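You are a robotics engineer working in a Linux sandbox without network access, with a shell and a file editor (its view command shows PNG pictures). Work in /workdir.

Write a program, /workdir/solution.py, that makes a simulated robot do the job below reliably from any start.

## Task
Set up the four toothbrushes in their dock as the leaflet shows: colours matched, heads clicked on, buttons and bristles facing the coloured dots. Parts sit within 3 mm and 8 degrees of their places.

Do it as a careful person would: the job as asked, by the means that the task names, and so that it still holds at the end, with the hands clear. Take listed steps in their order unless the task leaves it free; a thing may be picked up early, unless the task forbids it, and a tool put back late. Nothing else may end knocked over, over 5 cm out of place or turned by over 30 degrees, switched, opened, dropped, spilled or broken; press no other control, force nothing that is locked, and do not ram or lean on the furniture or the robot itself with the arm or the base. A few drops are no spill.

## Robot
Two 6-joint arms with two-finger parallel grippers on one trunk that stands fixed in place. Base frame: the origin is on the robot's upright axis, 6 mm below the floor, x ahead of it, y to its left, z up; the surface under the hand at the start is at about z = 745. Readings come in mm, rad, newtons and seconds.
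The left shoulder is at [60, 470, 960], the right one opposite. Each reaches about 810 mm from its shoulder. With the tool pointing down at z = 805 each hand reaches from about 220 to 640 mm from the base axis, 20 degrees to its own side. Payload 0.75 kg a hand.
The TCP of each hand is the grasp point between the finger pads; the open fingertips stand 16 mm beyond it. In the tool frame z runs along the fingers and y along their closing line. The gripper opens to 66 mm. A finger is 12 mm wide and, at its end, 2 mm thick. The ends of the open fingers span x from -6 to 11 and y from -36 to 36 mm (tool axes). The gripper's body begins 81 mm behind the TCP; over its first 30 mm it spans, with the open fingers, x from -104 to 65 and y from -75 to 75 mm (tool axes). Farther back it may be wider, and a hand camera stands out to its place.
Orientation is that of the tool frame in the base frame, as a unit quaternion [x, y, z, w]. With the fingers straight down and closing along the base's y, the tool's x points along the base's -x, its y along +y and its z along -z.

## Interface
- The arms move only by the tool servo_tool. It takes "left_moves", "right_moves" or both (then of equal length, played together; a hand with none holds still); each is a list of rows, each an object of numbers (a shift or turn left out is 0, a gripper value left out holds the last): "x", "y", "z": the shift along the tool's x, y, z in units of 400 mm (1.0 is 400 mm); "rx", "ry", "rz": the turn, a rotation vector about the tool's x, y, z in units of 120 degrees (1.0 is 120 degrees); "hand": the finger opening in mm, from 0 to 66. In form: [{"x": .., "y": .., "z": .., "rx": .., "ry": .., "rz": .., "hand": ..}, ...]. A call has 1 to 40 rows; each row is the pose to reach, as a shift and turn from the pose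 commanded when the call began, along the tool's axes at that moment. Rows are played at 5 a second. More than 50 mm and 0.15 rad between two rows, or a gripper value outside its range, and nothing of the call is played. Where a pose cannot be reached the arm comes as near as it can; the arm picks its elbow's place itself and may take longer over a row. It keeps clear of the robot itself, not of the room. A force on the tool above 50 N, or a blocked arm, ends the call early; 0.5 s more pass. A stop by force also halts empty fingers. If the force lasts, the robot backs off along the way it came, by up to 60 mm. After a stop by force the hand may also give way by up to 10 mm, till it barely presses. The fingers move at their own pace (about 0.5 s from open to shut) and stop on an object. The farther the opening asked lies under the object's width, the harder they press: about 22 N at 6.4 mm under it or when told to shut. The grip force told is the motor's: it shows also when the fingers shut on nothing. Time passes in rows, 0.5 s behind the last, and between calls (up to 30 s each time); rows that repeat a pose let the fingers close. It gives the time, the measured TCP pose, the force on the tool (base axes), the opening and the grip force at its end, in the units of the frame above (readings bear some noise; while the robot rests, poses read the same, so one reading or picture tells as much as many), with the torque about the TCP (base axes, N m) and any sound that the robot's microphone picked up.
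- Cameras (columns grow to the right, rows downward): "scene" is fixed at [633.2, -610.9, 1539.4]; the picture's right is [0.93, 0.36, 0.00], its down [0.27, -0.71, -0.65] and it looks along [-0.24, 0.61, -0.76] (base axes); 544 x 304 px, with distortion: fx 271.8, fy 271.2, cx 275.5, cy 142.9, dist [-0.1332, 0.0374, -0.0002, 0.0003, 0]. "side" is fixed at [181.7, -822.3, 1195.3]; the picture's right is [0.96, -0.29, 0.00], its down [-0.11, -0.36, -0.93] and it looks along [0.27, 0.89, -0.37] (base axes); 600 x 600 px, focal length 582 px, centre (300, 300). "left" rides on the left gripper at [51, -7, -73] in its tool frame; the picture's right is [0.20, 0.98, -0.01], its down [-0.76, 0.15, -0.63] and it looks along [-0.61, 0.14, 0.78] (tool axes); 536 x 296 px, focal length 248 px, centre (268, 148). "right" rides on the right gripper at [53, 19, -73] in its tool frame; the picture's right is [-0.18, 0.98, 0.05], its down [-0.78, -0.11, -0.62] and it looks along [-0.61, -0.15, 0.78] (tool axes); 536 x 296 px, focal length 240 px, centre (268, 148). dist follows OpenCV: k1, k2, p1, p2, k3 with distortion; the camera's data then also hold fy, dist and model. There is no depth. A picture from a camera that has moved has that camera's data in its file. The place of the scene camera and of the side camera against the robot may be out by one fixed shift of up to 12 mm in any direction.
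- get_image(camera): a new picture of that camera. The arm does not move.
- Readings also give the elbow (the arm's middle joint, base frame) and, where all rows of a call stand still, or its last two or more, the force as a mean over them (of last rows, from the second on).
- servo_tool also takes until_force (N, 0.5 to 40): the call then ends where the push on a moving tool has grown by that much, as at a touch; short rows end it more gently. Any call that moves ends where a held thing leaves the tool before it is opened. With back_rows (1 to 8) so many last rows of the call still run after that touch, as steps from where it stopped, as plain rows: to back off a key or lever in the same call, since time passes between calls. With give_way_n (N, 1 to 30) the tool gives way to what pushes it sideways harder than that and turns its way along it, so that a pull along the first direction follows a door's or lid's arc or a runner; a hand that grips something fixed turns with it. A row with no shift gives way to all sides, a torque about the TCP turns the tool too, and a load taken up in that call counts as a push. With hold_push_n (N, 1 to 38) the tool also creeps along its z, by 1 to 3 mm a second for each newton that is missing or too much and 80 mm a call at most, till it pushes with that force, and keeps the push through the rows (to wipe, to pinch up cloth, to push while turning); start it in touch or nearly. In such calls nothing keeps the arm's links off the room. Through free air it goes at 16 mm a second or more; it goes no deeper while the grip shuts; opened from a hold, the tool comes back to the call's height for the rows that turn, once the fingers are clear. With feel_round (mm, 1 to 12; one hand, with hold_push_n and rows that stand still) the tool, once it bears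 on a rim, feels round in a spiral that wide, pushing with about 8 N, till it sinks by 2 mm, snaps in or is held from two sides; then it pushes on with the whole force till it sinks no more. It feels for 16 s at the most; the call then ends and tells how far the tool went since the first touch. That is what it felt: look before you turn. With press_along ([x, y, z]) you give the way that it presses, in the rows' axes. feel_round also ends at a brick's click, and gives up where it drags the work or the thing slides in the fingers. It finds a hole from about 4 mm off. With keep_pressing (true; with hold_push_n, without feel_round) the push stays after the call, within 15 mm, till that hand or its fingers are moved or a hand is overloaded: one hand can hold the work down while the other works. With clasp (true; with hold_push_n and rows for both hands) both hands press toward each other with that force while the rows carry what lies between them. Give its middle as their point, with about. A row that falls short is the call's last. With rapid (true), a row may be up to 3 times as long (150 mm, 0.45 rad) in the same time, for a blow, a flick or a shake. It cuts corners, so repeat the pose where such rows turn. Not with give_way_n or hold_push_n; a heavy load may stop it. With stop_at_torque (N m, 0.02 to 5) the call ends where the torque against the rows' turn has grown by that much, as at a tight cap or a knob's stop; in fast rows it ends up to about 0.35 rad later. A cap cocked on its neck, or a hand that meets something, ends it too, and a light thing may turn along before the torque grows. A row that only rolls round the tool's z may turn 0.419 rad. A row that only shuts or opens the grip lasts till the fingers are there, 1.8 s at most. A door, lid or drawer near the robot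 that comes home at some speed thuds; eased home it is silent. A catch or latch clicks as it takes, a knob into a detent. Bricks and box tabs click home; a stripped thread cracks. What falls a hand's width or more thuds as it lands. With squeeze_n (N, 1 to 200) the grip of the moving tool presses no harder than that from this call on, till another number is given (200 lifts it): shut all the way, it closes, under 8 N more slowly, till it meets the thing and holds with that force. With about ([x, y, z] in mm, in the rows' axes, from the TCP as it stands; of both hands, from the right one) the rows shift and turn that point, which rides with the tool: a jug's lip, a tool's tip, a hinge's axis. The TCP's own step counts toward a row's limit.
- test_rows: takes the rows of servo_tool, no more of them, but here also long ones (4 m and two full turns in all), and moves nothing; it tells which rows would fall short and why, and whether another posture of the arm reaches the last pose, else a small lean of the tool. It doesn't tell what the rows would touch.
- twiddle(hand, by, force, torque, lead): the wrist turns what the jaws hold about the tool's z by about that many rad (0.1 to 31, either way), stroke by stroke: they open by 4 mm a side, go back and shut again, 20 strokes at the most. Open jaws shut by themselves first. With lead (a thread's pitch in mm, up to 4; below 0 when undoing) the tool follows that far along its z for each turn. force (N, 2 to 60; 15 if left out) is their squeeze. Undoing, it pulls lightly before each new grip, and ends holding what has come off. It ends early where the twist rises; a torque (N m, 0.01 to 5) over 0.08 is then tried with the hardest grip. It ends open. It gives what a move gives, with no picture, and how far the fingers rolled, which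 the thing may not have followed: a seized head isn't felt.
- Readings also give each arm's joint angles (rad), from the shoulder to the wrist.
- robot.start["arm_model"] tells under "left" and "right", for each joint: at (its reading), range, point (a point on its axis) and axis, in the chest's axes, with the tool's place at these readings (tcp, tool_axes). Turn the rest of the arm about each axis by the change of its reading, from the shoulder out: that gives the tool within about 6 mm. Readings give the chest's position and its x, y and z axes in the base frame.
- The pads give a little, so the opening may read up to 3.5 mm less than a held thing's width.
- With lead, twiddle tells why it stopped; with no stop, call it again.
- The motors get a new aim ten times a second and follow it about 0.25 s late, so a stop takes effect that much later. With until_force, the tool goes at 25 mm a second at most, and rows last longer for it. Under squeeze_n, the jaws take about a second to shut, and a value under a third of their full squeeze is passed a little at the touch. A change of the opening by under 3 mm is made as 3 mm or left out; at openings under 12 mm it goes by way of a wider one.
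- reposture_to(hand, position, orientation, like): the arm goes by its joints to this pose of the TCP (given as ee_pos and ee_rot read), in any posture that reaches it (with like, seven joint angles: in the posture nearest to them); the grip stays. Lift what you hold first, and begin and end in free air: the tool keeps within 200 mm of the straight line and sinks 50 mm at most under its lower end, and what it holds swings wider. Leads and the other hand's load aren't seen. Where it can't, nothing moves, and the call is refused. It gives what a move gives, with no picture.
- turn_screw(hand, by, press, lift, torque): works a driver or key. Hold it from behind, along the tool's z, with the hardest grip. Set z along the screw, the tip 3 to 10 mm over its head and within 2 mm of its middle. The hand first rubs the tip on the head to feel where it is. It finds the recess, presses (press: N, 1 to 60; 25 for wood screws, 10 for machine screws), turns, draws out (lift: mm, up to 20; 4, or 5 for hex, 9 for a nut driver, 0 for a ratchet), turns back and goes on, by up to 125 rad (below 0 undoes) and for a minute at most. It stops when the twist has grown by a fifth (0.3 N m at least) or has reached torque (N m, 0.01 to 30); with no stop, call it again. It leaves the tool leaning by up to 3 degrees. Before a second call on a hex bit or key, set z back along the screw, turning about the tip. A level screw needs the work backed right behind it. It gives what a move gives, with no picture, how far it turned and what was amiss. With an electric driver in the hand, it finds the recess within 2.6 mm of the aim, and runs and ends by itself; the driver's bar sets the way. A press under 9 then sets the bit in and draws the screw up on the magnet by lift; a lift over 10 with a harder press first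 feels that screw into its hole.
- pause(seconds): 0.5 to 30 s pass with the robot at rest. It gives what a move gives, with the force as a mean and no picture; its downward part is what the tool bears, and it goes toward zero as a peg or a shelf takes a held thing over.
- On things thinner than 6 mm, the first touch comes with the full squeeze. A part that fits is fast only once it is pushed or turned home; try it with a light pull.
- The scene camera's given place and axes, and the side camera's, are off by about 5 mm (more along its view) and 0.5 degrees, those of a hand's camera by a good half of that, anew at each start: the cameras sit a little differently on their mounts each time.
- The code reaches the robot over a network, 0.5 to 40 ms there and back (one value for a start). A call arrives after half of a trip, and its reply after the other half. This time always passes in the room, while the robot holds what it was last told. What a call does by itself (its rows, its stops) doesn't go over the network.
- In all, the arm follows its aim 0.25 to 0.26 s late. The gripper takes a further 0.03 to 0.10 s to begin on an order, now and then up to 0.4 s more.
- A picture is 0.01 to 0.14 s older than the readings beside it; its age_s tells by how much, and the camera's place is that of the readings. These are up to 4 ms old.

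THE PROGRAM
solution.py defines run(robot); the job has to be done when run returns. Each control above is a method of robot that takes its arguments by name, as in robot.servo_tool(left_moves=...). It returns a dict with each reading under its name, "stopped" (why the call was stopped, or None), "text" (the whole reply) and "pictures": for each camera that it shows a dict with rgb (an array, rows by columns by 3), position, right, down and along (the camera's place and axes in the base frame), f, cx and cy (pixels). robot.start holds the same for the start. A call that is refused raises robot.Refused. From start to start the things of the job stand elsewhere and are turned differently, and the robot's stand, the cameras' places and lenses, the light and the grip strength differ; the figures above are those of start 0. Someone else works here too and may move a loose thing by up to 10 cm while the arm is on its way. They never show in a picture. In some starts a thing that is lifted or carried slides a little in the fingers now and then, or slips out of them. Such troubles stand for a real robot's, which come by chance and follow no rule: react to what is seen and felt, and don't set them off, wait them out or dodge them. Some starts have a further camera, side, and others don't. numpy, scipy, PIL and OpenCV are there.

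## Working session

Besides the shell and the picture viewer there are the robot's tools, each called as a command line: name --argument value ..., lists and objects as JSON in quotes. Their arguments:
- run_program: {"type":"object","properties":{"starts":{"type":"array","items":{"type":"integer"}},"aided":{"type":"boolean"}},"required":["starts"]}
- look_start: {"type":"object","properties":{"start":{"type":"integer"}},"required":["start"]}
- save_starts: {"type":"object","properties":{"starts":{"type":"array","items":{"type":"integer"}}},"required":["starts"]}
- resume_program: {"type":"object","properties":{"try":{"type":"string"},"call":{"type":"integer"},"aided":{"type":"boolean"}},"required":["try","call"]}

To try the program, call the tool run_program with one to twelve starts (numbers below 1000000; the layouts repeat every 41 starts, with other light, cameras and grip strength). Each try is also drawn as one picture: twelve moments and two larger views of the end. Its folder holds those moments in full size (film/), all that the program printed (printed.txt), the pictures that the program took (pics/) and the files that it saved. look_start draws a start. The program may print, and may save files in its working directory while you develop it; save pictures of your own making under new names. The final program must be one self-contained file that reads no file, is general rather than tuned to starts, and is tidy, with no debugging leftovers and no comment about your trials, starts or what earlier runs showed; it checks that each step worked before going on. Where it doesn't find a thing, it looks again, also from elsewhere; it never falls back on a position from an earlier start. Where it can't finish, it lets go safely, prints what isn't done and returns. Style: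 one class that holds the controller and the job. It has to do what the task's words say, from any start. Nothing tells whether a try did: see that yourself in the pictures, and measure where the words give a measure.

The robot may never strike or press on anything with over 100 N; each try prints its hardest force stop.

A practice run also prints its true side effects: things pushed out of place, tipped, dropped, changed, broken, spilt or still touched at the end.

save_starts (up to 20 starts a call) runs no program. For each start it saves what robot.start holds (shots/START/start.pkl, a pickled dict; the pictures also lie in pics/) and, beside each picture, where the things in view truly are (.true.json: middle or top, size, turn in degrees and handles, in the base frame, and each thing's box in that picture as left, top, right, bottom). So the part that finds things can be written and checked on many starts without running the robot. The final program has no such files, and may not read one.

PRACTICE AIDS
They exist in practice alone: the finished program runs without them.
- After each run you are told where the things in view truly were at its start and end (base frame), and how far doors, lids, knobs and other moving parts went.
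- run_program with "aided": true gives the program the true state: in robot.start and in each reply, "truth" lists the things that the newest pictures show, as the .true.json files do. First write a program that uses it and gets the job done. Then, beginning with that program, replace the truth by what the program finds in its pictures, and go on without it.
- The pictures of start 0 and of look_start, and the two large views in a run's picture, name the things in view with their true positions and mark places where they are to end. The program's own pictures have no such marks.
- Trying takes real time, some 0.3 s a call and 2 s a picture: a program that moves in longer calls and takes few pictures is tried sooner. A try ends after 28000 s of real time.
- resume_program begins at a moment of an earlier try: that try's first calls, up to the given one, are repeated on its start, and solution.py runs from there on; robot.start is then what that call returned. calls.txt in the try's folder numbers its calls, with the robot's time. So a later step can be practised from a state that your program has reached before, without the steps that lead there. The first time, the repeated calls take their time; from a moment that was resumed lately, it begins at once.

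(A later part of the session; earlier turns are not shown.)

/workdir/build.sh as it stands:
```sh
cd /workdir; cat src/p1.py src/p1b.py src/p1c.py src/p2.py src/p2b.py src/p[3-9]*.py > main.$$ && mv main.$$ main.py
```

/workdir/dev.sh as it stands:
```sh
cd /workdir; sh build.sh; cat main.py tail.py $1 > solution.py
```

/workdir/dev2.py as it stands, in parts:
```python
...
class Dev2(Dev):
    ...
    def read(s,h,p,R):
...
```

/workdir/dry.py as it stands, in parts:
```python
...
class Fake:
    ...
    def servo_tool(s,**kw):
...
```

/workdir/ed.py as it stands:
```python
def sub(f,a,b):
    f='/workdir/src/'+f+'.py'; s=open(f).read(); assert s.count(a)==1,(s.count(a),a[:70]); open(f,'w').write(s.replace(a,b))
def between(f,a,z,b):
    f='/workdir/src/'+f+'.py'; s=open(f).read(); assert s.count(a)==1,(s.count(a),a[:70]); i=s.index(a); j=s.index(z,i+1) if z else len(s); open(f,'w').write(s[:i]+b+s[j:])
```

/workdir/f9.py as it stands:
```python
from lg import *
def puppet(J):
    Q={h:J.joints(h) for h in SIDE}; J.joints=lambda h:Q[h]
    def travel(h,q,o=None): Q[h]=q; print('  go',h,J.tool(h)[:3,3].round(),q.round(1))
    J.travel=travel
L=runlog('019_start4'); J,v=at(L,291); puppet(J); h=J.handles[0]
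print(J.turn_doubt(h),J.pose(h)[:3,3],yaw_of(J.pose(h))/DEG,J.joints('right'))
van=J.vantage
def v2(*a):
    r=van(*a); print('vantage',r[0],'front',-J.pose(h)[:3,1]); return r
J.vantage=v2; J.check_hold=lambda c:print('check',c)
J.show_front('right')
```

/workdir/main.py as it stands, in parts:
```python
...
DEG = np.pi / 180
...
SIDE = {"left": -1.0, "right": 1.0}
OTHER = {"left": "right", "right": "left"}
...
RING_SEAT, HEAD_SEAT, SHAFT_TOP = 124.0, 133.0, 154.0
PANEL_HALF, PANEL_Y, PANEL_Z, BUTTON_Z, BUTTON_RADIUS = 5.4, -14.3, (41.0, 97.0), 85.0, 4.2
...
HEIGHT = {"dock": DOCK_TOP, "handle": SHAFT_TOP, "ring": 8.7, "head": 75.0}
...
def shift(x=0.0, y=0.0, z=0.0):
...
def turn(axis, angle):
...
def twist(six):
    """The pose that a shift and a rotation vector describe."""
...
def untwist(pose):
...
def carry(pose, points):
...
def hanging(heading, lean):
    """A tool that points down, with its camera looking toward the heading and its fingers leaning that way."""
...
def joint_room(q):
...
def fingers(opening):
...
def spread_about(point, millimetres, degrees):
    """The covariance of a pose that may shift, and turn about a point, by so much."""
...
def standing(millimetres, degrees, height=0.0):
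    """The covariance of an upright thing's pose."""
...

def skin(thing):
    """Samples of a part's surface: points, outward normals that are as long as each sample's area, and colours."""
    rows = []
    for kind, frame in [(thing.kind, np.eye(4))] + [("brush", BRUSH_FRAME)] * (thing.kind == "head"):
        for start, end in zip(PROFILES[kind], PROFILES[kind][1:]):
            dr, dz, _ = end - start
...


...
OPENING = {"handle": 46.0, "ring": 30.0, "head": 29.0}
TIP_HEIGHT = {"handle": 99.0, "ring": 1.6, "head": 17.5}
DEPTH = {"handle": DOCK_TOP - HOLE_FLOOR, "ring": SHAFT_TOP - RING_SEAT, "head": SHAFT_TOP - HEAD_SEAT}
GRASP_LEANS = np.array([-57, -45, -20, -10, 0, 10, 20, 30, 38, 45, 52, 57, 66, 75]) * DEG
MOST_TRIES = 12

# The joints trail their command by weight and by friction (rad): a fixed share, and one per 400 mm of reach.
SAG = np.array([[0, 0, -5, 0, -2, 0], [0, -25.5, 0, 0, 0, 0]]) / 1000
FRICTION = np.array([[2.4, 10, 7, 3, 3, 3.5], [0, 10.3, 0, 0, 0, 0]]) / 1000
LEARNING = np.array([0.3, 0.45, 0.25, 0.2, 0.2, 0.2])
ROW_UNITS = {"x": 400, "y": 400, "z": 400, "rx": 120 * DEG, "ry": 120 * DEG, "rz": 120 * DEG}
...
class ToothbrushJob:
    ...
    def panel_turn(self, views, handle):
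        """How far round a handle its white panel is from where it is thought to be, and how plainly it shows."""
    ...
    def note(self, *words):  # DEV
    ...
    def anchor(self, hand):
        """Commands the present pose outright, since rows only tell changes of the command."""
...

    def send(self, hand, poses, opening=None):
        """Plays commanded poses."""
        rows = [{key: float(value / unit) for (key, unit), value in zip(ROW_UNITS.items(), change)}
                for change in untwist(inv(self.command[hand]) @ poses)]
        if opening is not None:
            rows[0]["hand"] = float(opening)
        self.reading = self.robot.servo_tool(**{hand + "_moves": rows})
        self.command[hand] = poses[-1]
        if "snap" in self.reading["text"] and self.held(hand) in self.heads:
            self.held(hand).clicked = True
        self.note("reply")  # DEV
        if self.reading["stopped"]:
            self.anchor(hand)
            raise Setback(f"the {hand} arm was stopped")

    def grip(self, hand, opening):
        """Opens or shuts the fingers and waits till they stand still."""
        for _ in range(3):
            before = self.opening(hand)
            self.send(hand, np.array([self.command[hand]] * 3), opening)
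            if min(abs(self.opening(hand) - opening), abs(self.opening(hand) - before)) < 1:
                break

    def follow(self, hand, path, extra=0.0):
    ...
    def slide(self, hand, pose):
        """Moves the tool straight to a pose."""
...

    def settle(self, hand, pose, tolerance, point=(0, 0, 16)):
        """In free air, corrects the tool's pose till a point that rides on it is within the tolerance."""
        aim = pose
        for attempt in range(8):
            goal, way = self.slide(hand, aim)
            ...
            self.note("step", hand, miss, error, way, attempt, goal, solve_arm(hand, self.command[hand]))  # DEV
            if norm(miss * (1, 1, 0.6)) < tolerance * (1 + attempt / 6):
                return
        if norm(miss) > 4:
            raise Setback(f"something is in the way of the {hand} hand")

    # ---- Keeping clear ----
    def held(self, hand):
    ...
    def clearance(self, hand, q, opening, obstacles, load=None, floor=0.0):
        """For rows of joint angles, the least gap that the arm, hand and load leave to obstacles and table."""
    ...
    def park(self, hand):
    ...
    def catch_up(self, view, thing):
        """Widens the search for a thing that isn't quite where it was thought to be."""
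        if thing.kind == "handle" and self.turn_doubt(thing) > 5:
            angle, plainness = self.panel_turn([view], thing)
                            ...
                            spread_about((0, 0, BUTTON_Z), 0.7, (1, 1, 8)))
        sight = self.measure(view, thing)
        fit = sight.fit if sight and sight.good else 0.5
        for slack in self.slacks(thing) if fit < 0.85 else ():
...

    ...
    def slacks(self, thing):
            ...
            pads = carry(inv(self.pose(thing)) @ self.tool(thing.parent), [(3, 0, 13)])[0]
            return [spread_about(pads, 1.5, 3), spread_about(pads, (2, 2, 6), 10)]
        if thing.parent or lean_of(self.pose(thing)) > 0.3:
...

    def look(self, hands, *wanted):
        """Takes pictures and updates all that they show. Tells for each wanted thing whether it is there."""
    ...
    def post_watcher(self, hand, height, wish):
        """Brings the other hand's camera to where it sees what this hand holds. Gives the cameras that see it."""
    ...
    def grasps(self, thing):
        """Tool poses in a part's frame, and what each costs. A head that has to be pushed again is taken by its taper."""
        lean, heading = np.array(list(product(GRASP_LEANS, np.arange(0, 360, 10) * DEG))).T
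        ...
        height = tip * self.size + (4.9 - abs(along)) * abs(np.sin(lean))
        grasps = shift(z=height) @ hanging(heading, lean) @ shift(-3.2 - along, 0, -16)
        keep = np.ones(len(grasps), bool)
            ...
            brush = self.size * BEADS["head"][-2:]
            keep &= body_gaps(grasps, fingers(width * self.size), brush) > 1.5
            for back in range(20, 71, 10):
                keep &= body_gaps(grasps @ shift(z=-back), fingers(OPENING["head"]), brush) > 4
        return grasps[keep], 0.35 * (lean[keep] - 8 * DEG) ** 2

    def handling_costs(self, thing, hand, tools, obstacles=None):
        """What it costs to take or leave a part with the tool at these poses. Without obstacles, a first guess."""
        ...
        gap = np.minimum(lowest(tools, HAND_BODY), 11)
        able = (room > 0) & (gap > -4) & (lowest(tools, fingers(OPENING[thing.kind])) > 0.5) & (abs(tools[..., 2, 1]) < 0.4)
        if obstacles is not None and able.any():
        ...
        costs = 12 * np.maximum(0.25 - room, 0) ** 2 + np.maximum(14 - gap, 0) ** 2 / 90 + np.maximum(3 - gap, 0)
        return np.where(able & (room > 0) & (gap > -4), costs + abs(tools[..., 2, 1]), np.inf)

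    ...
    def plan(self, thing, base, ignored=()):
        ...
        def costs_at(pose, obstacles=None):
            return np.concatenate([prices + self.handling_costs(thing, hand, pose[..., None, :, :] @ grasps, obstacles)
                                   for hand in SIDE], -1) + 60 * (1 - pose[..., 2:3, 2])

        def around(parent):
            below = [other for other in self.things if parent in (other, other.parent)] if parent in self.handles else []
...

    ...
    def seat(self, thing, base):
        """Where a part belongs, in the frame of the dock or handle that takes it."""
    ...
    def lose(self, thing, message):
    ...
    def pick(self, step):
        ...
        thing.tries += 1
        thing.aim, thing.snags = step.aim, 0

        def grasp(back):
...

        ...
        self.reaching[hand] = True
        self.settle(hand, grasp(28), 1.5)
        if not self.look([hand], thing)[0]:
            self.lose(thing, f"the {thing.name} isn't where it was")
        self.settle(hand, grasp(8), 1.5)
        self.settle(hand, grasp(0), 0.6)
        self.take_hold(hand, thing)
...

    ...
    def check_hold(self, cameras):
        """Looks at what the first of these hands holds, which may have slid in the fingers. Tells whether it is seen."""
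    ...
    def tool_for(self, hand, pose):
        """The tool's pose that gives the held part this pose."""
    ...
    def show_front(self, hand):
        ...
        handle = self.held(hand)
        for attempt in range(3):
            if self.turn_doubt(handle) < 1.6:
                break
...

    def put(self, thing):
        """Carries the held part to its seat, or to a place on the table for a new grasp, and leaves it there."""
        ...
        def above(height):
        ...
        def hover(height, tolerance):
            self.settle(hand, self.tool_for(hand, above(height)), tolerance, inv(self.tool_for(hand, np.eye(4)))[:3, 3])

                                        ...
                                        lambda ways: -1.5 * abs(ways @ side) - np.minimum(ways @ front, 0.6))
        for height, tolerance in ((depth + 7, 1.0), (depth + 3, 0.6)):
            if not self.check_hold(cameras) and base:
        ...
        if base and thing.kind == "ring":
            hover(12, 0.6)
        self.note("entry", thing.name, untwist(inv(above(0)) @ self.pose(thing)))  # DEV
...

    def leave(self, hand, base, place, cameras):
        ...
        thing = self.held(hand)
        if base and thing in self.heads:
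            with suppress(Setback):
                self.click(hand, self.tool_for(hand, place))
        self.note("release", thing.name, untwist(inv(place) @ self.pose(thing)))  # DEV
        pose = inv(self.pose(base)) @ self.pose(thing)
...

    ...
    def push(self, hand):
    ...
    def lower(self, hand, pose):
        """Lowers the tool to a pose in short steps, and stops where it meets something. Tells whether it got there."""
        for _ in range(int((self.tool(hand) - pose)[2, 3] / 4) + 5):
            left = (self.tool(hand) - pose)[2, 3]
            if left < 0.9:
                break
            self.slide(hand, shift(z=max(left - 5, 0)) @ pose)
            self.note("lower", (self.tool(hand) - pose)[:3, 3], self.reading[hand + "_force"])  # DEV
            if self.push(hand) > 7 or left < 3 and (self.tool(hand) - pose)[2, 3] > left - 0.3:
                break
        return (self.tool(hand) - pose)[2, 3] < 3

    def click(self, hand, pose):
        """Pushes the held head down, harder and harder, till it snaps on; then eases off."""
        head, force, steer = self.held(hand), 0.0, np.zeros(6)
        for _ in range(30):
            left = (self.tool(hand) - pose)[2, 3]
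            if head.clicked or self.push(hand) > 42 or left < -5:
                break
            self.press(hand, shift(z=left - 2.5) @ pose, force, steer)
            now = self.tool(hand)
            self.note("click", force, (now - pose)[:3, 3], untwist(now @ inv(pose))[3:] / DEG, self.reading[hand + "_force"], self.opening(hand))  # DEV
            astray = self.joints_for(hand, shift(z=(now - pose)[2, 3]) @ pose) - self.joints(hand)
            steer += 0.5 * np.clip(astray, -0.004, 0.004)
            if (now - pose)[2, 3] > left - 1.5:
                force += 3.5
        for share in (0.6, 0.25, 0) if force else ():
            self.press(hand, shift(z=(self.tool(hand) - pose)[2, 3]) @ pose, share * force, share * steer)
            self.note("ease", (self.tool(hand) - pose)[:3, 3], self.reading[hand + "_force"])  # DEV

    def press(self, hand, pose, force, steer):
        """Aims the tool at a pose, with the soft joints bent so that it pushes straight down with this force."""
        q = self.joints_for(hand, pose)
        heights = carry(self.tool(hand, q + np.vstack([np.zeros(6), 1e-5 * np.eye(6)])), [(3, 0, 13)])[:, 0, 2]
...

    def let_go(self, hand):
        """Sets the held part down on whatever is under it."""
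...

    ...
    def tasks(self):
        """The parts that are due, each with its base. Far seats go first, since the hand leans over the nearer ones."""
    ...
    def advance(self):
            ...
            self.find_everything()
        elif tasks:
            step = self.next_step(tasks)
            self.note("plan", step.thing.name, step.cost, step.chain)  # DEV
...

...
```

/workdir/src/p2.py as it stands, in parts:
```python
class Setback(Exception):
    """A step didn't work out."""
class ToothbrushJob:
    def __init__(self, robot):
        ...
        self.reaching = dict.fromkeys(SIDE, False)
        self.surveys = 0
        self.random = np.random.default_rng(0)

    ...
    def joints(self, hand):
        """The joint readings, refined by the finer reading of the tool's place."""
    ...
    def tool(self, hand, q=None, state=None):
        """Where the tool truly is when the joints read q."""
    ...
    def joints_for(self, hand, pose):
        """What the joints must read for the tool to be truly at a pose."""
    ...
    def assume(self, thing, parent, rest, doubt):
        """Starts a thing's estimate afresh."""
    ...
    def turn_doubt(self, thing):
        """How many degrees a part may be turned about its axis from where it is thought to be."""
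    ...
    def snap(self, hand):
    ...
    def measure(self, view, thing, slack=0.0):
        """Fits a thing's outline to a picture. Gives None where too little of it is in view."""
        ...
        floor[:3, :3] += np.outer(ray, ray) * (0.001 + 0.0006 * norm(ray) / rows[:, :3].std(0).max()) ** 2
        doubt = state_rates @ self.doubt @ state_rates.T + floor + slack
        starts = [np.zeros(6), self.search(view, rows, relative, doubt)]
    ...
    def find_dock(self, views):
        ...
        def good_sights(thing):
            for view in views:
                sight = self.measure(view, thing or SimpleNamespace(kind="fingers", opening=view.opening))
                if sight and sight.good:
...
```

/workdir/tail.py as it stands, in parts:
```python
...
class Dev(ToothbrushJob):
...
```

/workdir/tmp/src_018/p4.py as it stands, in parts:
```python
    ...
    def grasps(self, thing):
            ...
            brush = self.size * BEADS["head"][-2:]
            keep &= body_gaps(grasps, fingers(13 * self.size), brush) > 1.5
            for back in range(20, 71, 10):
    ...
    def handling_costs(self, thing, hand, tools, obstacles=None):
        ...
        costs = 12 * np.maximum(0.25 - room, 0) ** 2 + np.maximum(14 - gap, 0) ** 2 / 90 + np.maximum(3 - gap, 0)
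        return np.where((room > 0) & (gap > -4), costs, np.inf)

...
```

```bash
cd /workdir && python3 - <<'E'
from ed import *
between('p3','    def send(self','    def grip(self','''    def send(self, hand, poses, opening=None):
        """Plays commanded poses, with more rows between those that lie too far apart."""
        path = [self.command[hand]]
        for pose in poses:
            step = untwist(inv(path[-1]) @ pose)
            count = int(max(norm(step[:3]) / 46, norm(step[3:]) / 0.125)) + 1
            path += list(path[-1] @ twist(np.linspace(0, step, count + 1)[1:]))
        for first in range(0, len(path) - 1, 40):
            piece = np.array(path[first:first + 41])
            rows = [{key: float(value / unit) for (key, unit), value in zip(ROW_UNITS.items(), change)}
                    for change in untwist(inv(piece[0]) @ piece[1:])]
            if opening is not None:
                rows[0]["hand"] = float(opening)
            self.reading = self.robot.servo_tool(**{hand + "_moves": rows})
            self.command[hand] = piece[-1]
            self.snap_heard |= "snap" in self.reading["text"]
            self.note("reply")  # DEV
            if self.reading["stopped"]:
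                reason = self.reading["stopped"]
                self.anchor(hand)
                raise Setback(f"the {hand} arm was stopped ({reason})")

''')
sub('p2','        self.surveys = 0\n','        self.snap_heard = False\n        self.surveys = 0\n')
sub('p3','''    def settle(self, hand, pose, tolerance, point=(0, 0, 16)):
        """In free air, corrects the tool's pose till a point that rides on it is within the tolerance."""
        aim = pose
        for attempt in range(8):''','''    def settle(self, hand, pose, sideways, upward, point=(0, 0, 16)):
        """In free air, corrects the tool's pose till a point that rides on it is within these tolerances."""
        aim, misses = pose, []
        for attempt in range(12):''')
sub('p3','''            if norm(miss * (1, 1, 0.6)) < tolerance * (1 + attempt / 6):
                return
        if norm(miss) > 4:
            raise Setback(f"something is in the way of the {hand} hand")
''','''            if norm(miss / (sideways, sideways, upward)) < 1 + attempt / 6:
                return
            misses.append(norm(miss))
            if attempt > 4 and min(misses[-4:]) > 4:
                raise Setback(f"something is in the way of the {hand} hand")
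''')
sub('p5','grasp(28), 1.5)','grasp(28), 2, 4)')
sub('p5','grasp(8), 1.5)','grasp(8), 1.5, 2.5)')
sub('p5','grasp(0), 0.6)','grasp(0), 0.7, 2.5 if thing.kind == "handle" else 1)')
sub('p5','above(height)), tolerance, inv(','above(height)), tolerance, 1.6, inv(')
sub('p5','((depth + 7, 1.0), (depth + 3, 0.6))','((depth + 8, 1.5), (depth + 4, 0.6))')
sub('p5','hover(12, 0.6)','hover(13, 0.6)')
# held parts
sub('p2','''        doubt = state_rates @ self.doubt''','''        floor[:3, :3] += np.outer(ray, ray) * (0.05 if thing.parent == view.hand else 0) ** 2
        doubt = state_rates @ self.doubt''')
s=open('src/p2.py').read().replace('SimpleNamespace(kind="fingers", opening=view.opening)','own_fingers(view)'); open('src/p2.py','w').write(s)
sub('p4','SimpleNamespace(kind="fingers", opening=view.opening)','own_fingers(view)')
sub('p1b','def skin(thing):','''def own_fingers(view):
    """The fingers in a hand camera's picture, as a thing to be measured."""
    return SimpleNamespace(kind="fingers", parent=None, opening=view.opening)


def skin(thing):''')
sub('p4','[spread_about(pads, 1.5, 3), spread_about(pads, (2, 2, 6), 10)]','[spread_about(pads, (0.4, 0.4, 2), 3), spread_about(pads, (0.8, 0.8, HEIGHT[thing.kind] / 18 + 2), 10)]')
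between('p4','        if thing.kind == "handle" and self.turn_doubt(thing) > 5:','        sight = self.measure(view, thing)\n        fit','')
# grasps
between('p4','        """Tool poses in a part\'s frame','        grasps = shift(z=height)','''        """Tool poses in a part's frame, and what each costs. The fingers keep off a handle's panel."""
        lean, heading = np.array(list(product(GRASP_LEANS, np.arange(0, 360, 10) * DEG))).T
        along = 4.9 * np.clip(lean / (50 * DEG), -1, 1)
        above_panel = (thing.kind == "handle") & (abs(np.cos(heading)) > 0.51)
        height = (TIP_HEIGHT[thing.kind] + 14 * above_panel) * self.size + (4.9 - abs(along)) * abs(np.sin(lean))
''')
sub('p4','fingers(width * self.size)','fingers(13 * self.size)')
sub('p4','return grasps[keep], 0.35 * (lean[keep] - 8 * DEG) ** 2','return grasps[keep], (0.35 * (lean - 8 * DEG) ** 2 + 0.1 * above_panel)[keep]')
sub('p1c','"handle": 99.0','"handle": 85.0')
sub('p4',' > 0.5) & (abs(tools[..., 2, 1]) < 0.4)',' > 0.5)')
sub('p4','costs + abs(tools[..., 2, 1]), np.inf)','costs, np.inf)')
between('p4','            return np.concatenate([prices +','        def around','''            tools = pose[..., None, :, :] @ grasps
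            askew = np.where(abs(tools[..., 2, 1]) < 0.4, abs(tools[..., 2, 1]), np.inf)
            tipped = np.minimum(60 * (1 - pose[..., 2:3, 2]), 1.3)
            return np.concatenate([prices + askew + tipped + self.handling_costs(thing, hand, tools, obstacles)
                                   for hand in SIDE], -1)

''')
# showing the front
between('p5','        for attempt in range(3):\n            if self.turn_doubt','    def put(self','''        for attempt in range(5):
            if self.turn_doubt(handle) < 1.8:
                return
            self.park(OTHER[hand])
            if attempt:
                poses = np.array([shift(x, -y * SIDE[hand], z) @ turn("z", yaw * DEG) for x, y, z, yaw
                                  in product((300, 400), (60, 180), (60, 190), range(0, 360, 15))])
                q = self.joints_for(hand, self.tool_for(hand, poses))
                able = (joint_room(q) > 0.1) & (self.clearance(hand, q, 30, self.obstacles(handle), handle) > 30)
                facing = poses[:, :3, 1] @ (0.6 * (attempt % 2), -SIDE[hand], 0) + poses[:, 2, 3] / 1000
                if able.any():
                    self.travel(hand, q[able][facing[able].argmax()])
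            front = -self.pose(handle)[:3, 1]
            cameras = self.post_watcher(hand, 65, lambda ways: np.where(ways @ front > 0.68, -3 * ways @ front, np.inf))
            if cameras[1:] and self.check_hold(cameras) and self.turn_doubt(handle) > 1.8:
                angle, plainness = self.panel_turn([self.snap(OTHER[hand])], handle)
                self.note("panel", angle / DEG, plainness)  # DEV
                turned = self.pose(handle) @ turn("z", angle if plainness > 0.19 else 120 * DEG)
                self.assume(handle, hand, inv(self.tool(hand)) @ turned, spread_about((0, 0, BUTTON_Z), 0.7, (1, 1, 8)))
                self.check_hold(cameras)

''')
# lowering and clicking
between('p5','        for _ in range(int((self.tool(hand) - pose)[2, 3] / 4)','    def press(self','''        left = (self.tool(hand) - pose)[2, 3]
        for _ in range(int(left / 4) + 5):
            self.slide(hand, shift(z=max(left - 5, 0)) @ pose)
            self.note("lower", (self.tool(hand) - pose)[:3, 3], self.reading[hand + "_force"])  # DEV
            before, left = left, (self.tool(hand) - pose)[2, 3]
            if left < 1.3 or self.push(hand) > 7 or before - 0.3 < left < 3:
                break
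        return left < 3

    def click(self, hand, head, pose):
        """Pushes a head down, harder and harder, till it snaps on; then eases off. The pose is the tool's at the end."""
        force, steer = 0.0, np.zeros(6)
        with suppress(Setback):
            for _ in range(30):
                left = (self.tool(hand) - pose)[2, 3]
                if self.snap_heard or self.push(hand) > 42 or left < -4:
                    break
                self.press(hand, shift(z=left - 2.5) @ pose, force, steer)
                now = self.tool(hand)
                self.note("click", force, (now - pose)[:3, 3], untwist(now @ inv(pose))[3:] / DEG, self.reading[hand + "_force"])  # DEV
                astray = self.joints_for(hand, shift(z=(now - pose)[2, 3]) @ pose) - self.joints(hand)
                steer += 0.5 * np.clip(astray, -0.004, 0.004)
                if (now - pose)[2, 3] > left - 1.5:
                    force += 3.5
            for share in (0.6, 0.25, 0) if force else ():
                self.press(hand, shift(z=(self.tool(hand) - pose)[2, 3]) @ pose, share * force, share * steer)
                self.note("ease", (self.tool(hand) - pose)[:3, 3], self.reading[hand + "_force"])  # DEV
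        head.clicked = self.snap_heard

''')
sub('p5','''        if base and thing in self.heads:
            with suppress(Setback):
                self.click(hand, self.tool_for(hand, place))
''','''        if base and thing in self.heads and not thing.clicked:
            self.click(hand, thing, self.tool_for(hand, place))
''')
sub('p5','        thing.aim, thing.snags = step.aim, 0\n','        thing.aim, thing.snags, self.snap_heard = step.aim, 0, False\n')
sub('p5','    def let_go(self','''    def press_home(self, head):
        """Where the fingers slid down a head before it clicked, presses on its top with a flat of the shut fingers."""
        handle, self.snap_heard = head.parent, False
        head.tries += 3
        choices = list(product(FINGER_FLATS, (0, -8, 8), range(0, 360, 10)))
        holds = np.array([hanging(heading * DEG, (lean + tilt) * DEG) @ turn("z", roll * DEG) @ inv(shift(*point))
                          for (lean, roll, point), tilt, heading in choices])

        def top(height):
            return shift(*carry(self.pose(handle) @ self.seat(head, handle), [(0, 0, HEIGHT["head"] * self.size + height)])[0])

        obstacles = self.obstacles(*(thing for thing in self.things if handle in (thing, thing.parent)))
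        costs = {hand: self.handling_costs(head, hand, top(0) @ holds, obstacles) + [abs(tilt) / 20 for _, tilt, _ in choices]
                 for hand in SIDE}
        hand = min(SIDE, key=lambda hand: costs[hand].min())
        if costs[hand].min() == np.inf:
            raise Setback("the top of the head can't be reached")
        hold = holds[costs[hand].argmin()]
        self.note("top", hand, choices[costs[hand].argmin()], costs[hand].min())  # DEV
        self.park(OTHER[hand])
        self.travel(hand, self.joints_for(hand, top(45) @ hold), OPENING["head"])
        if self.look([hand], head)[0] is False:
            self.lose(head, "the head isn't on its handle any more")
        self.grip(hand, 0)
        self.settle(hand, top(self.pose(head)[2, 3] - self.pose(handle)[2, 3] - HEAD_SEAT * self.size + 5) @ hold, 0.8, 2)
        self.click(hand, head, top(0) @ hold)
        if head.clicked:
            self.assume(head, handle, self.seat(head, handle), standing(0.4, 4, 0.3))
        handle.checked = False
        self.slide(hand, shift(z=45) @ self.tool(hand))
        self.grip(hand, OPENING["head"])
        self.look([hand], head)

    def let_go(self''')
sub('p5','        elif tasks:\n','''        elif tasks and tasks[0][0] in self.heads and tasks[0][0].parent and not tasks[0][0].clicked:
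            self.press_home(tasks[0][0])
        elif tasks:
''')
sub('p1c','MOST_TRIES = 12\n','''MOST_TRIES = 12

# The flats of the shut fingers: the tool's lean and roll (degrees) that make each face down, and a point on it.
FINGER_FLATS = [(0, 0, (3.2, 0, 16)), (78, 0, (10.2, 0, 6)), (67, 90, (2.4, -6.6, 6)), (67, -90, (2.4, 6.6, 6))]
''')
E
cat > x1.py <<'E'

_click = Dev.click; _press_home = Dev.press_home; ALL = list(FINGER_FLATS); turns = [0]
def weak(s, hand, head, pose):
    if s.held(hand): s.lower(hand, shift(z=7) @ pose); head.clicked = s.snap_heard
    else: _click(s, hand, head, pose)
def varied(s, head):
    turns[0] += 1
    FINGER_FLATS[:] = [ALL[1:2], ALL[2:], ALL[:1]][turns[0] % 3] if head.tries < 4 else ALL
    _press_home(s, head)
Dev.click, Dev.press_home = weak, varied
E
sh dev.sh x1.py; python3 f9.py; python3 d7.py "(4,20,31)"
```

```text
8.04956755296197 [283.68  53.15  36.32] -0.028416771104175547 [ 1.21  0.81  0.87 -0.14  1.4   1.29]
vantage inf front [-0. -1. -0.]
  go right [299. -61. 305.] [ 1.   0.6  0.8  0.1  1.9 -2.6]
vantage -0.09753773558038192 front [-0.5   0.87  0.  ]
  go left [204. 114. 325.] [ 1.3 -0.2  1.9 -0.2  1.   0.2]
check ['right', 'left']
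  go left [290. 470. 345.] [ 0.  -0.4  1.9 -0.1  1.7  0. ]
  go right [299. -60. 305.] [ 1.   0.5  0.9  0.2  1.8 -2.1]
vantage -0.09753773558038192 front [0. 1. 0.]
  go left [304. 139. 325.] [ 0.8 -0.1  1.7  0.3  1.1 -0.9]
check ['right', 'left']
  go left [290. 470. 345.] [ 0.  -0.4  1.9 -0.1  1.7  0. ]
  go right [299. -61. 305.] [ 1.   0.6  0.8  0.1  1.9 -2.6]
vantage -0.09753773558038192 front [-0.5   0.87 -0.  ]
  go left [204. 114. 325.] [ 1.3 -0.2  1.9 -0.2  1.   0.2]
check ['right', 'left']
  go left [290. 470. 345.] [ 0.  -0.4  1.9 -0.1  1.7  0. ]
  go right [299. -60. 305.] [ 1.   0.5  0.9  0.2  1.8 -2.1]
vantage -0.09753773558038192 front [0. 1. 0.]
  go left [304. 139. 325.] [ 0.8 -0.1  1.7  0.3  1.1 -0.9]
check ['right', 'left']
4 16 16  L10> L30 L10> R20 L10> R20 L10> R20 | R30 R10 R10 R10 | R38 R20 R20 R10
20 16 15  L10> L66 L45 L30 L20 | L52~[0.3,2.1] R52 R38 R30 | R20> L66 R20> R52 R45 R38
31 13 15  L57 L38 L10> L30 L10 | L57~[1.2,2.5] L45 R30> L30 R52 | L38> L66 L57 L38 R57
```

```bash
cd /workdir && cat x1.py && cat dev.sh build.sh && wc -l src/* tail.py && cat src/p5*
```

```text
_click = Dev.click; _press_home = Dev.press_home; ALL = list(FINGER_FLATS); turns = [0]
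def weak(s, hand, head, pose):
    if s.held(hand): s.lower(hand, shift(z=7) @ pose); head.clicked = s.snap_heard
    else: _click(s, hand, head, pose)
def varied(s, head):
    turns[0] += 1
    FINGER_FLATS[:] = [ALL[1:2], ALL[2:], ALL[:1]][turns[0] % 3] if head.tries < 4 else ALL
    _press_home(s, head)
Dev.click, Dev.press_home = weak, varied
cd /workdir; sh build.sh; cat main.py tail.py $1 > solution.py
cd /workdir; cat src/p1.py src/p1b.py src/p1c.py src/p2.py src/p2b.py src/p[3-9]*.py > main.$$ && mv main.$$ main.py
  360 src/p1.py
   40 src/p1b.py
   73 src/p1c.py
  319 src/p2.py
  148 src/p2b.py
  188 src/p3.py
  268 src/p4.py
  349 src/p5.py
   57 tail.py
 1802 total

    # ---- Handling the parts ----

    def lose(self, thing, message):
        self.forget(thing)
        raise Setback(message)

    def pick(self, step):
        """Takes a part and lifts it. A handle or head that already is in its seat is put right there."""
        thing, hand, parent = step.thing, step.hand, step.thing.parent
        thing.tries += 1
        thing.aim, thing.snags, self.snap_heard = step.aim, 0, False

        def grasp(back):
            return self.pose(thing) @ step.grasp @ shift(z=-back)

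        self.park(OTHER[hand])
        self.travel(hand, self.joints_for(hand, grasp(70)), OPENING[thing.kind])
        if self.look([hand], thing)[0] is False:
            self.lose(thing, f"the {thing.name} isn't where it was")
        self.reaching[hand] = True
        self.settle(hand, grasp(28), 2, 4)
        if not self.look([hand], thing)[0]:
            self.lose(thing, f"the {thing.name} isn't where it was")
        self.settle(hand, grasp(8), 1.5, 2.5)
        self.settle(hand, grasp(0), 0.7, 2.5 if thing.kind == "handle" else 1)
        self.take_hold(hand, thing)
        if parent and step.base and thing.kind != "ring":
            self.slide(hand, self.tool_for(hand, shift(z=(self.pose(thing) - step.place)[2, 3]) @ step.place))
            self.leave(hand, step.base, step.place, [hand])
            return
        thing.clicked = False
        self.slide(hand, shift(z=55 if parent else 35) @ self.tool(hand))
        self.check_hold([hand])

    def take_hold(self, hand, thing):
        """Shuts the fingers on a part, which they push to their middle."""
        rest = inv(self.tool(hand)) @ self.pose(thing)
        self.grip(hand, 0)
        self.note("gripped", thing.name, self.opening(hand) / self.size, self.reading[hand + "_finger_force"])  # DEV
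        if not -5 < self.opening(hand) - 2 * self.size * RADIUS[thing.kind] < 2.5:
            self.grip(hand, OPENING[thing.kind])
            self.lose(thing, f"the fingers didn't get hold of the {thing.name}")
        pads = carry(inv(rest), [(3, 0, 13)])[0]
        rest = shift(y=-carry(rest, [pads * (0, 0, 1)])[0, 1]) @ rest
        self.assume(thing, hand, rest, spread_about(pads, 0.7, (1.5, 1.5, np.hypot(2, self.turn_doubt(thing)))))

    def check_hold(self, cameras):
        """Looks at what the first of these hands holds, which may have slid in the fingers. Tells whether it is seen."""
        thing = self.held(cameras[0])
        if self.opening(cameras[0]) < 3:
            self.lose(thing, f"the {thing.name} has slipped out of the fingers")
        self.doubt[thing.slot, thing.slot] += 0.01 * self.slacks(thing)[0]
        return self.look(cameras, thing)[0]

    def tool_for(self, hand, pose):
        """The tool's pose that gives the held part this pose."""
        return pose @ inv(self.pose(self.held(hand))) @ self.tool(hand)

    def show_front(self, hand):
        """Shows the held handle's button to the other hand's camera till it is known how the handle is turned."""
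        handle = self.held(hand)
        for attempt in range(5):
            if self.turn_doubt(handle) < 1.8:
                return
            self.park(OTHER[hand])
            if attempt:
                poses = np.array([shift(x, -y * SIDE[hand], z) @ turn("z", yaw * DEG) for x, y, z, yaw
                                  in product((300, 400), (60, 180), (60, 190), range(0, 360, 15))])
                q = self.joints_for(hand, self.tool_for(hand, poses))
                able = (joint_room(q) > 0.1) & (self.clearance(hand, q, 30, self.obstacles(handle), handle) > 30)
                facing = poses[:, :3, 1] @ (0.6 * (attempt % 2), -SIDE[hand], 0) + poses[:, 2, 3] / 1000
                if able.any():
                    self.travel(hand, q[able][facing[able].argmax()])
            front = -self.pose(handle)[:3, 1]
            cameras = self.post_watcher(hand, 65, lambda ways: np.where(ways @ front > 0.68, -3 * ways @ front, np.inf))
            if cameras[1:] and self.check_hold(cameras) and self.turn_doubt(handle) > 1.8:
                angle, plainness = self.panel_turn([self.snap(OTHER[hand])], handle)
                self.note("panel", angle / DEG, plainness)  # DEV
                turned = self.pose(handle) @ turn("z", angle if plainness > 0.19 else 120 * DEG)
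                self.assume(handle, hand, inv(self.tool(hand)) @ turned, spread_about((0, 0, BUTTON_Z), 0.7, (1, 1, 8)))
                self.check_hold(cameras)

    def put(self, thing):
        """Carries the held part to its seat, or to a place on the table for a new grasp, and leaves it there."""
        hand = thing.parent
        thing.snags += 1
        if thing.snags > 6:
            self.let_go(hand)
            return
        self.park(OTHER[hand])
        step = self.plan(thing, thing.aim if thing.snags < 4 else None)
        if step.cost < np.inf and step.base is self.dock:
            self.show_front(hand)
            step = self.plan(thing, thing.aim)
        if step.cost == np.inf:
            raise Setback(f"there is no place to put the {thing.name}")
        base, place = step.base, inv(self.pose(step.base)) @ step.place
        depth = DEPTH[thing.kind] * self.size if base else 0
        self.note("put", thing.name, step.cost, step.chain)  # DEV

        def above(height):
            return shift(z=height) @ self.pose(base) @ place

        def hover(height, tolerance):
            self.settle(hand, self.tool_for(hand, above(height)), tolerance, 1.6, inv(self.tool_for(hand, np.eye(4)))[:3, 3])

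        self.travel(hand, self.joints_for(hand, self.tool_for(hand, above(depth + 30))))
        cameras = [hand]
        if base:
            side, front = self.tool(hand)[:3, 1], -self.pose(thing)[:3, 1] * (thing.kind == "handle")
            cameras = self.post_watcher(hand, 0 if base is self.dock else -25,
                                        lambda ways: -1.5 * abs(ways @ side) - np.minimum(ways @ front, 0.6))
        for height, tolerance in ((depth + 8, 1.5), (depth + 4, 0.6)):
            if not self.check_hold(cameras) and base:
                raise Setback(f"the {thing.name} can't be seen in the fingers")
            hover(height, tolerance if base else 1.2)
        if base and thing.kind == "ring":
            hover(13, 0.6)
        self.note("entry", thing.name, untwist(inv(above(0)) @ self.pose(thing)))  # DEV
        height = {"handle": -0.3, "ring": 1.5 + 40 * lean_of(place), "head": depth - 6}[thing.kind] if base else -0.3
        if not self.lower(hand, self.tool_for(hand, above(height))) and base:
            raise Setback(f"the {thing.name} didn't go down")
        self.leave(hand, base, above(0), cameras)

    def leave(self, hand, base, place, cameras):
        """Lets go of a part at its place, draws back and sees that the part has stayed. A head is clicked on first."""
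        thing = self.held(hand)
        if base and thing in self.heads and not thing.clicked:
            self.click(hand, thing, self.tool_for(hand, place))
        self.note("release", thing.name, untwist(inv(place) @ self.pose(thing)))  # DEV
        pose = inv(self.pose(base)) @ self.pose(thing)
        spot = self.seat(thing, base)[:3, 3] if base else pose[:3, 3] * (1, 1, 0)
        loose = bool(base) and thing in self.heads and not thing.clicked
        self.grip(hand, OPENING[thing.kind])
        self.assume(thing, base, shift(*spot + (0, 0, 5 * loose)) @ turn("z", yaw_of(pose)),
                    standing(0.4 if base else 1.5, np.hypot(2, self.turn_doubt(thing)), 4 if loose else 0.3 * bool(base)))
        if base:
            self.doubt[self.dock.slot, self.dock.slot] += standing(1, 0.4)
            thing.checked = base.checked = False
        if base in self.handles:
            self.doubt[base.slot, base.slot] += standing(0.3, 1)
        self.draw_back(hand)
        if not self.look(cameras, thing)[0]:
            self.lose(thing, f"the {thing.name} didn't stay where it was put")

    def draw_back(self, hand):
        self.reaching[hand] = False
        self.slide(hand, self.tool(hand) @ shift(z=-70))

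    def push(self, hand):
        return self.reading[hand + "_force"][2]

    def lower(self, hand, pose):
        """Lowers the tool to a pose in short steps, and stops where it meets something. Tells whether it got there."""
        left = (self.tool(hand) - pose)[2, 3]
        for _ in range(int(left / 4) + 5):
            self.slide(hand, shift(z=max(left - 5, 0)) @ pose)
            self.note("lower", (self.tool(hand) - pose)[:3, 3], self.reading[hand + "_force"])  # DEV
            before, left = left, (self.tool(hand) - pose)[2, 3]
            if left < 1.3 or self.push(hand) > 7 or before - 0.3 < left < 3:
                break
        return left < 3

    def click(self, hand, head, pose):
        """Pushes a head down, harder and harder, till it snaps on; then eases off. The pose is the tool's at the end."""
        force, steer = 0.0, np.zeros(6)
        with suppress(Setback):
            for _ in range(30):
                left = (self.tool(hand) - pose)[2, 3]
                if self.snap_heard or self.push(hand) > 42 or left < -4:
                    break
                self.press(hand, shift(z=left - 2.5) @ pose, force, steer)
                now = self.tool(hand)
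                self.note("click", force, (now - pose)[:3, 3], untwist(now @ inv(pose))[3:] / DEG, self.reading[hand + "_force"])  # DEV
                astray = self.joints_for(hand, shift(z=(now - pose)[2, 3]) @ pose) - self.joints(hand)
                steer += 0.5 * np.clip(astray, -0.004, 0.004)
                if (now - pose)[2, 3] > left - 1.5:
                    force += 3.5
            for share in (0.6, 0.25, 0) if force else ():
                self.press(hand, shift(z=(self.tool(hand) - pose)[2, 3]) @ pose, share * force, share * steer)
                self.note("ease", (self.tool(hand) - pose)[:3, 3], self.reading[hand + "_force"])  # DEV
        head.clicked = self.snap_heard

    def press(self, hand, pose, force, steer):
        """Aims the tool at a pose, with the soft joints bent so that it pushes straight down with this force."""
        q = self.joints_for(hand, pose)
        heights = carry(self.tool(hand, q + np.vstack([np.zeros(6), 1e-5 * np.eye(6)])), [(3, 0, 13)])[:, 0, 2]
        self.follow(hand, q[None], steer - force * (heights[1:] - heights[0]) / 1e-5 / STIFFNESS)

    def press_home(self, head):
        """Where the fingers slid down a head before it clicked, presses on its top with a flat of the shut fingers."""
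        handle, self.snap_heard = head.parent, False
        head.tries += 3
        choices = list(product(FINGER_FLATS, (0, -8, 8), range(0, 360, 10)))
        holds = np.array([hanging(heading * DEG, (lean + tilt) * DEG) @ turn("z", roll * DEG) @ inv(shift(*point))
                          for (lean, roll, point), tilt, heading in choices])

        def top(height):
            return shift(*carry(self.pose(handle) @ self.seat(head, handle), [(0, 0, HEIGHT["head"] * self.size + height)])[0])

        obstacles = self.obstacles(*(thing for thing in self.things if handle in (thing, thing.parent)))
        costs = {hand: self.handling_costs(head, hand, top(0) @ holds, obstacles) + [abs(tilt) / 20 for _, tilt, _ in choices]
                 for hand in SIDE}
        hand = min(SIDE, key=lambda hand: costs[hand].min())
        if costs[hand].min() == np.inf:
            raise Setback("the top of the head can't be reached")
        hold = holds[costs[hand].argmin()]
        self.note("top", hand, choices[costs[hand].argmin()], costs[hand].min())  # DEV
        self.park(OTHER[hand])
        self.travel(hand, self.joints_for(hand, top(45) @ hold), OPENING["head"])
        if self.look([hand], head)[0] is False:
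            self.lose(head, "the head isn't on its handle any more")
        self.grip(hand, 0)
        self.settle(hand, top(self.pose(head)[2, 3] - self.pose(handle)[2, 3] - HEAD_SEAT * self.size + 5) @ hold, 0.8, 2)
        self.click(hand, head, top(0) @ hold)
        if head.clicked:
            self.assume(head, handle, self.seat(head, handle), standing(0.4, 4, 0.3))
        handle.checked = False
        self.slide(hand, shift(z=45) @ self.tool(hand))
        self.grip(hand, OPENING["head"])
        self.look([hand], head)

    def let_go(self, hand):
        """Sets the held part down on whatever is under it."""
        thing = self.held(hand)
        beads = self.beads(thing)
        with suppress(Setback):
            drop = min((beads[:, 2] - beads[:, 3]).min() + 3, lowest(self.tool(hand), fingers(0) + HAND_BODY) - 2)
            self.lower(hand, shift(z=-drop) @ self.tool(hand))
        self.forget(thing)
        self.grip(hand, OPENING[thing.kind])
        self.draw_back(hand)

    def back_off(self, hand):
        """After a setback, finds out whether a hand still holds its part, and gets it into free air."""
        if self.held(hand):
            self.grip(hand, 0)
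            if self.opening(hand) < 3:
                self.forget(self.held(hand))
        load = self.held(hand)
        if load and self.clearance(hand, self.joints(hand)[None], self.opening(hand), self.obstacles(load), load) < 15:
            self.slide(hand, shift(z=35) @ self.tool(hand))
        elif not load and self.reaching[hand]:
            self.draw_back(hand)

    # ---- The job ----

    def on(self, base, kind):
        return next((thing for thing in self.known() if thing.parent is base and thing.kind == kind), None)

    def is_home(self, thing):
        """Whether a part sits in its seat as it should."""
        if thing is None or thing.parent in (None, *SIDE):
            return False
        off = inv(self.pose(thing.parent) @ self.seat(thing, thing.parent)) @ self.pose(thing)
        allowed = 4 if thing.kind == "handle" and not self.on(thing, "ring") else 180 if thing.kind == "ring" else 5.5
        return norm(off[:3, 3]) < 2.6 and abs(yaw_of(off)) <= allowed * DEG and (thing.clicked or thing.kind != "head")

    def tasks(self):
        """The parts that are due, each with its base. Far seats go first, since the hand leans over the nearer ones."""
        def distance(handle):
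            hole = (self.pose(self.dock) @ self.seat(handle, self.dock))[:2, 3]
            return min(norm(hole - SHOULDER[hand][:2]) for hand in SIDE)

        handles = sorted(self.handles, key=distance, reverse=True)
        bare = [handle for handle in handles if handle.parent is self.dock and not self.on(handle, "head")]
        ringed = [handle for handle in bare if self.is_home(self.on(handle, "ring"))]
        for tasks in ([(handle, self.dock) for handle in handles], [(self.rings[handle.colour], handle) for handle in bare],
                      [(head, head.parent) for head in self.heads if head.parent],
                      [(head, handle) for handle in ringed[:1] for head in self.heads if not head.parent]):
            tasks = [(thing, base) for thing, base in tasks
                     if thing.rest is not None and thing.tries < MOST_TRIES and not self.is_home(thing)]
            if tasks:
                return tasks
        return []

    def next_step(self, tasks):
        """The carry to begin with. Where the parts that are due are hemmed in, it takes a neighbour aside."""
        steps = []
        for thing, base in tasks:
            steps.append(self.plan(thing, base))
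            if thing.kind != "head" and steps[-1].first < 2:
                return steps[-1]
        best = min(steps, key=lambda step: step.cost)
        loose = [other for other in self.known()[1:] if other is not best.thing and not other.parent and other.tries < 2]
        alone = self.plan(best.thing, best.aim, loose) if best.first > 3 else best
        if alone.first < best.first - 1.5:
            tool, bodies = (self.pose(best.thing) @ alone.grasp)[None], fingers(OPENING[best.thing.kind]) + HAND_BODY
            for other in sorted(loose, key=lambda other: body_gaps(tool, bodies, self.beads(other))[0])[:3]:
                aside = self.plan(other, None)
                if aside.first < 3:
                    return aside
        if best.cost == np.inf:
            best.thing.tries += 4
            best.thing.misses += 3
            raise Setback(f"the hands can't get the {best.thing.name} to its seat")
        return best

    def advance(self):
        """Does the next piece of work. Tells whether there was any."""
        load = self.held("left") or self.held("right")
        unchecked = [handle for handle in self.handles if handle.parent is self.dock and not handle.checked]
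        tasks = self.tasks() if self.dock.rest is not None else []
        if load:
            self.put(load)
        elif any(thing.tries < MOST_TRIES and (thing.rest is None or thing.misses > 2) for thing in self.things):
            self.find_everything()
        elif tasks and tasks[0][0] in self.heads and tasks[0][0].parent and not tasks[0][0].clicked:
            self.press_home(tasks[0][0])
        elif tasks:
            step = self.next_step(tasks)
            self.note("plan", step.thing.name, step.cost, step.chain)  # DEV
            self.pick(step)
        elif unchecked:
            self.inspect(unchecked[0])
        else:
            return False
        return True

    def attempt(self, action, *arguments):
        """Gives what an action gives, or None after a setback."""
        try:
            return action(*arguments)
        except (Setback, self.robot.Refused) as setback:
            print(f"Setback: {setback}.")
            self.note("SETBACK", setback)  # DEV
            return None

    def run(self):
        for hand in SIDE:
            self.attempt(self.anchor, hand)
        for _ in range(150):
            going = self.attempt(self.advance)
            if going is False or self.surveys > 14:
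                break
            for hand in SIDE if going is None else ():
                self.attempt(self.back_off, hand)
        for hand in SIDE:
            if self.held(hand):
                self.attempt(self.let_go, hand)
            self.attempt(self.park, hand)
        undone = [f"the {kind} of the {COLOUR_NAMES[handle.colour]} toothbrush" for handle in self.handles
                  for kind in ("handle", "ring", "head") if not self.is_home(self.on(handle, kind) if kind != "handle" else handle)]
        print("Not done: " + ", ".join(undone) + "." if undone else "All four toothbrushes are set up.")


def run(robot):
    ToothbrushJob(robot).run()
```

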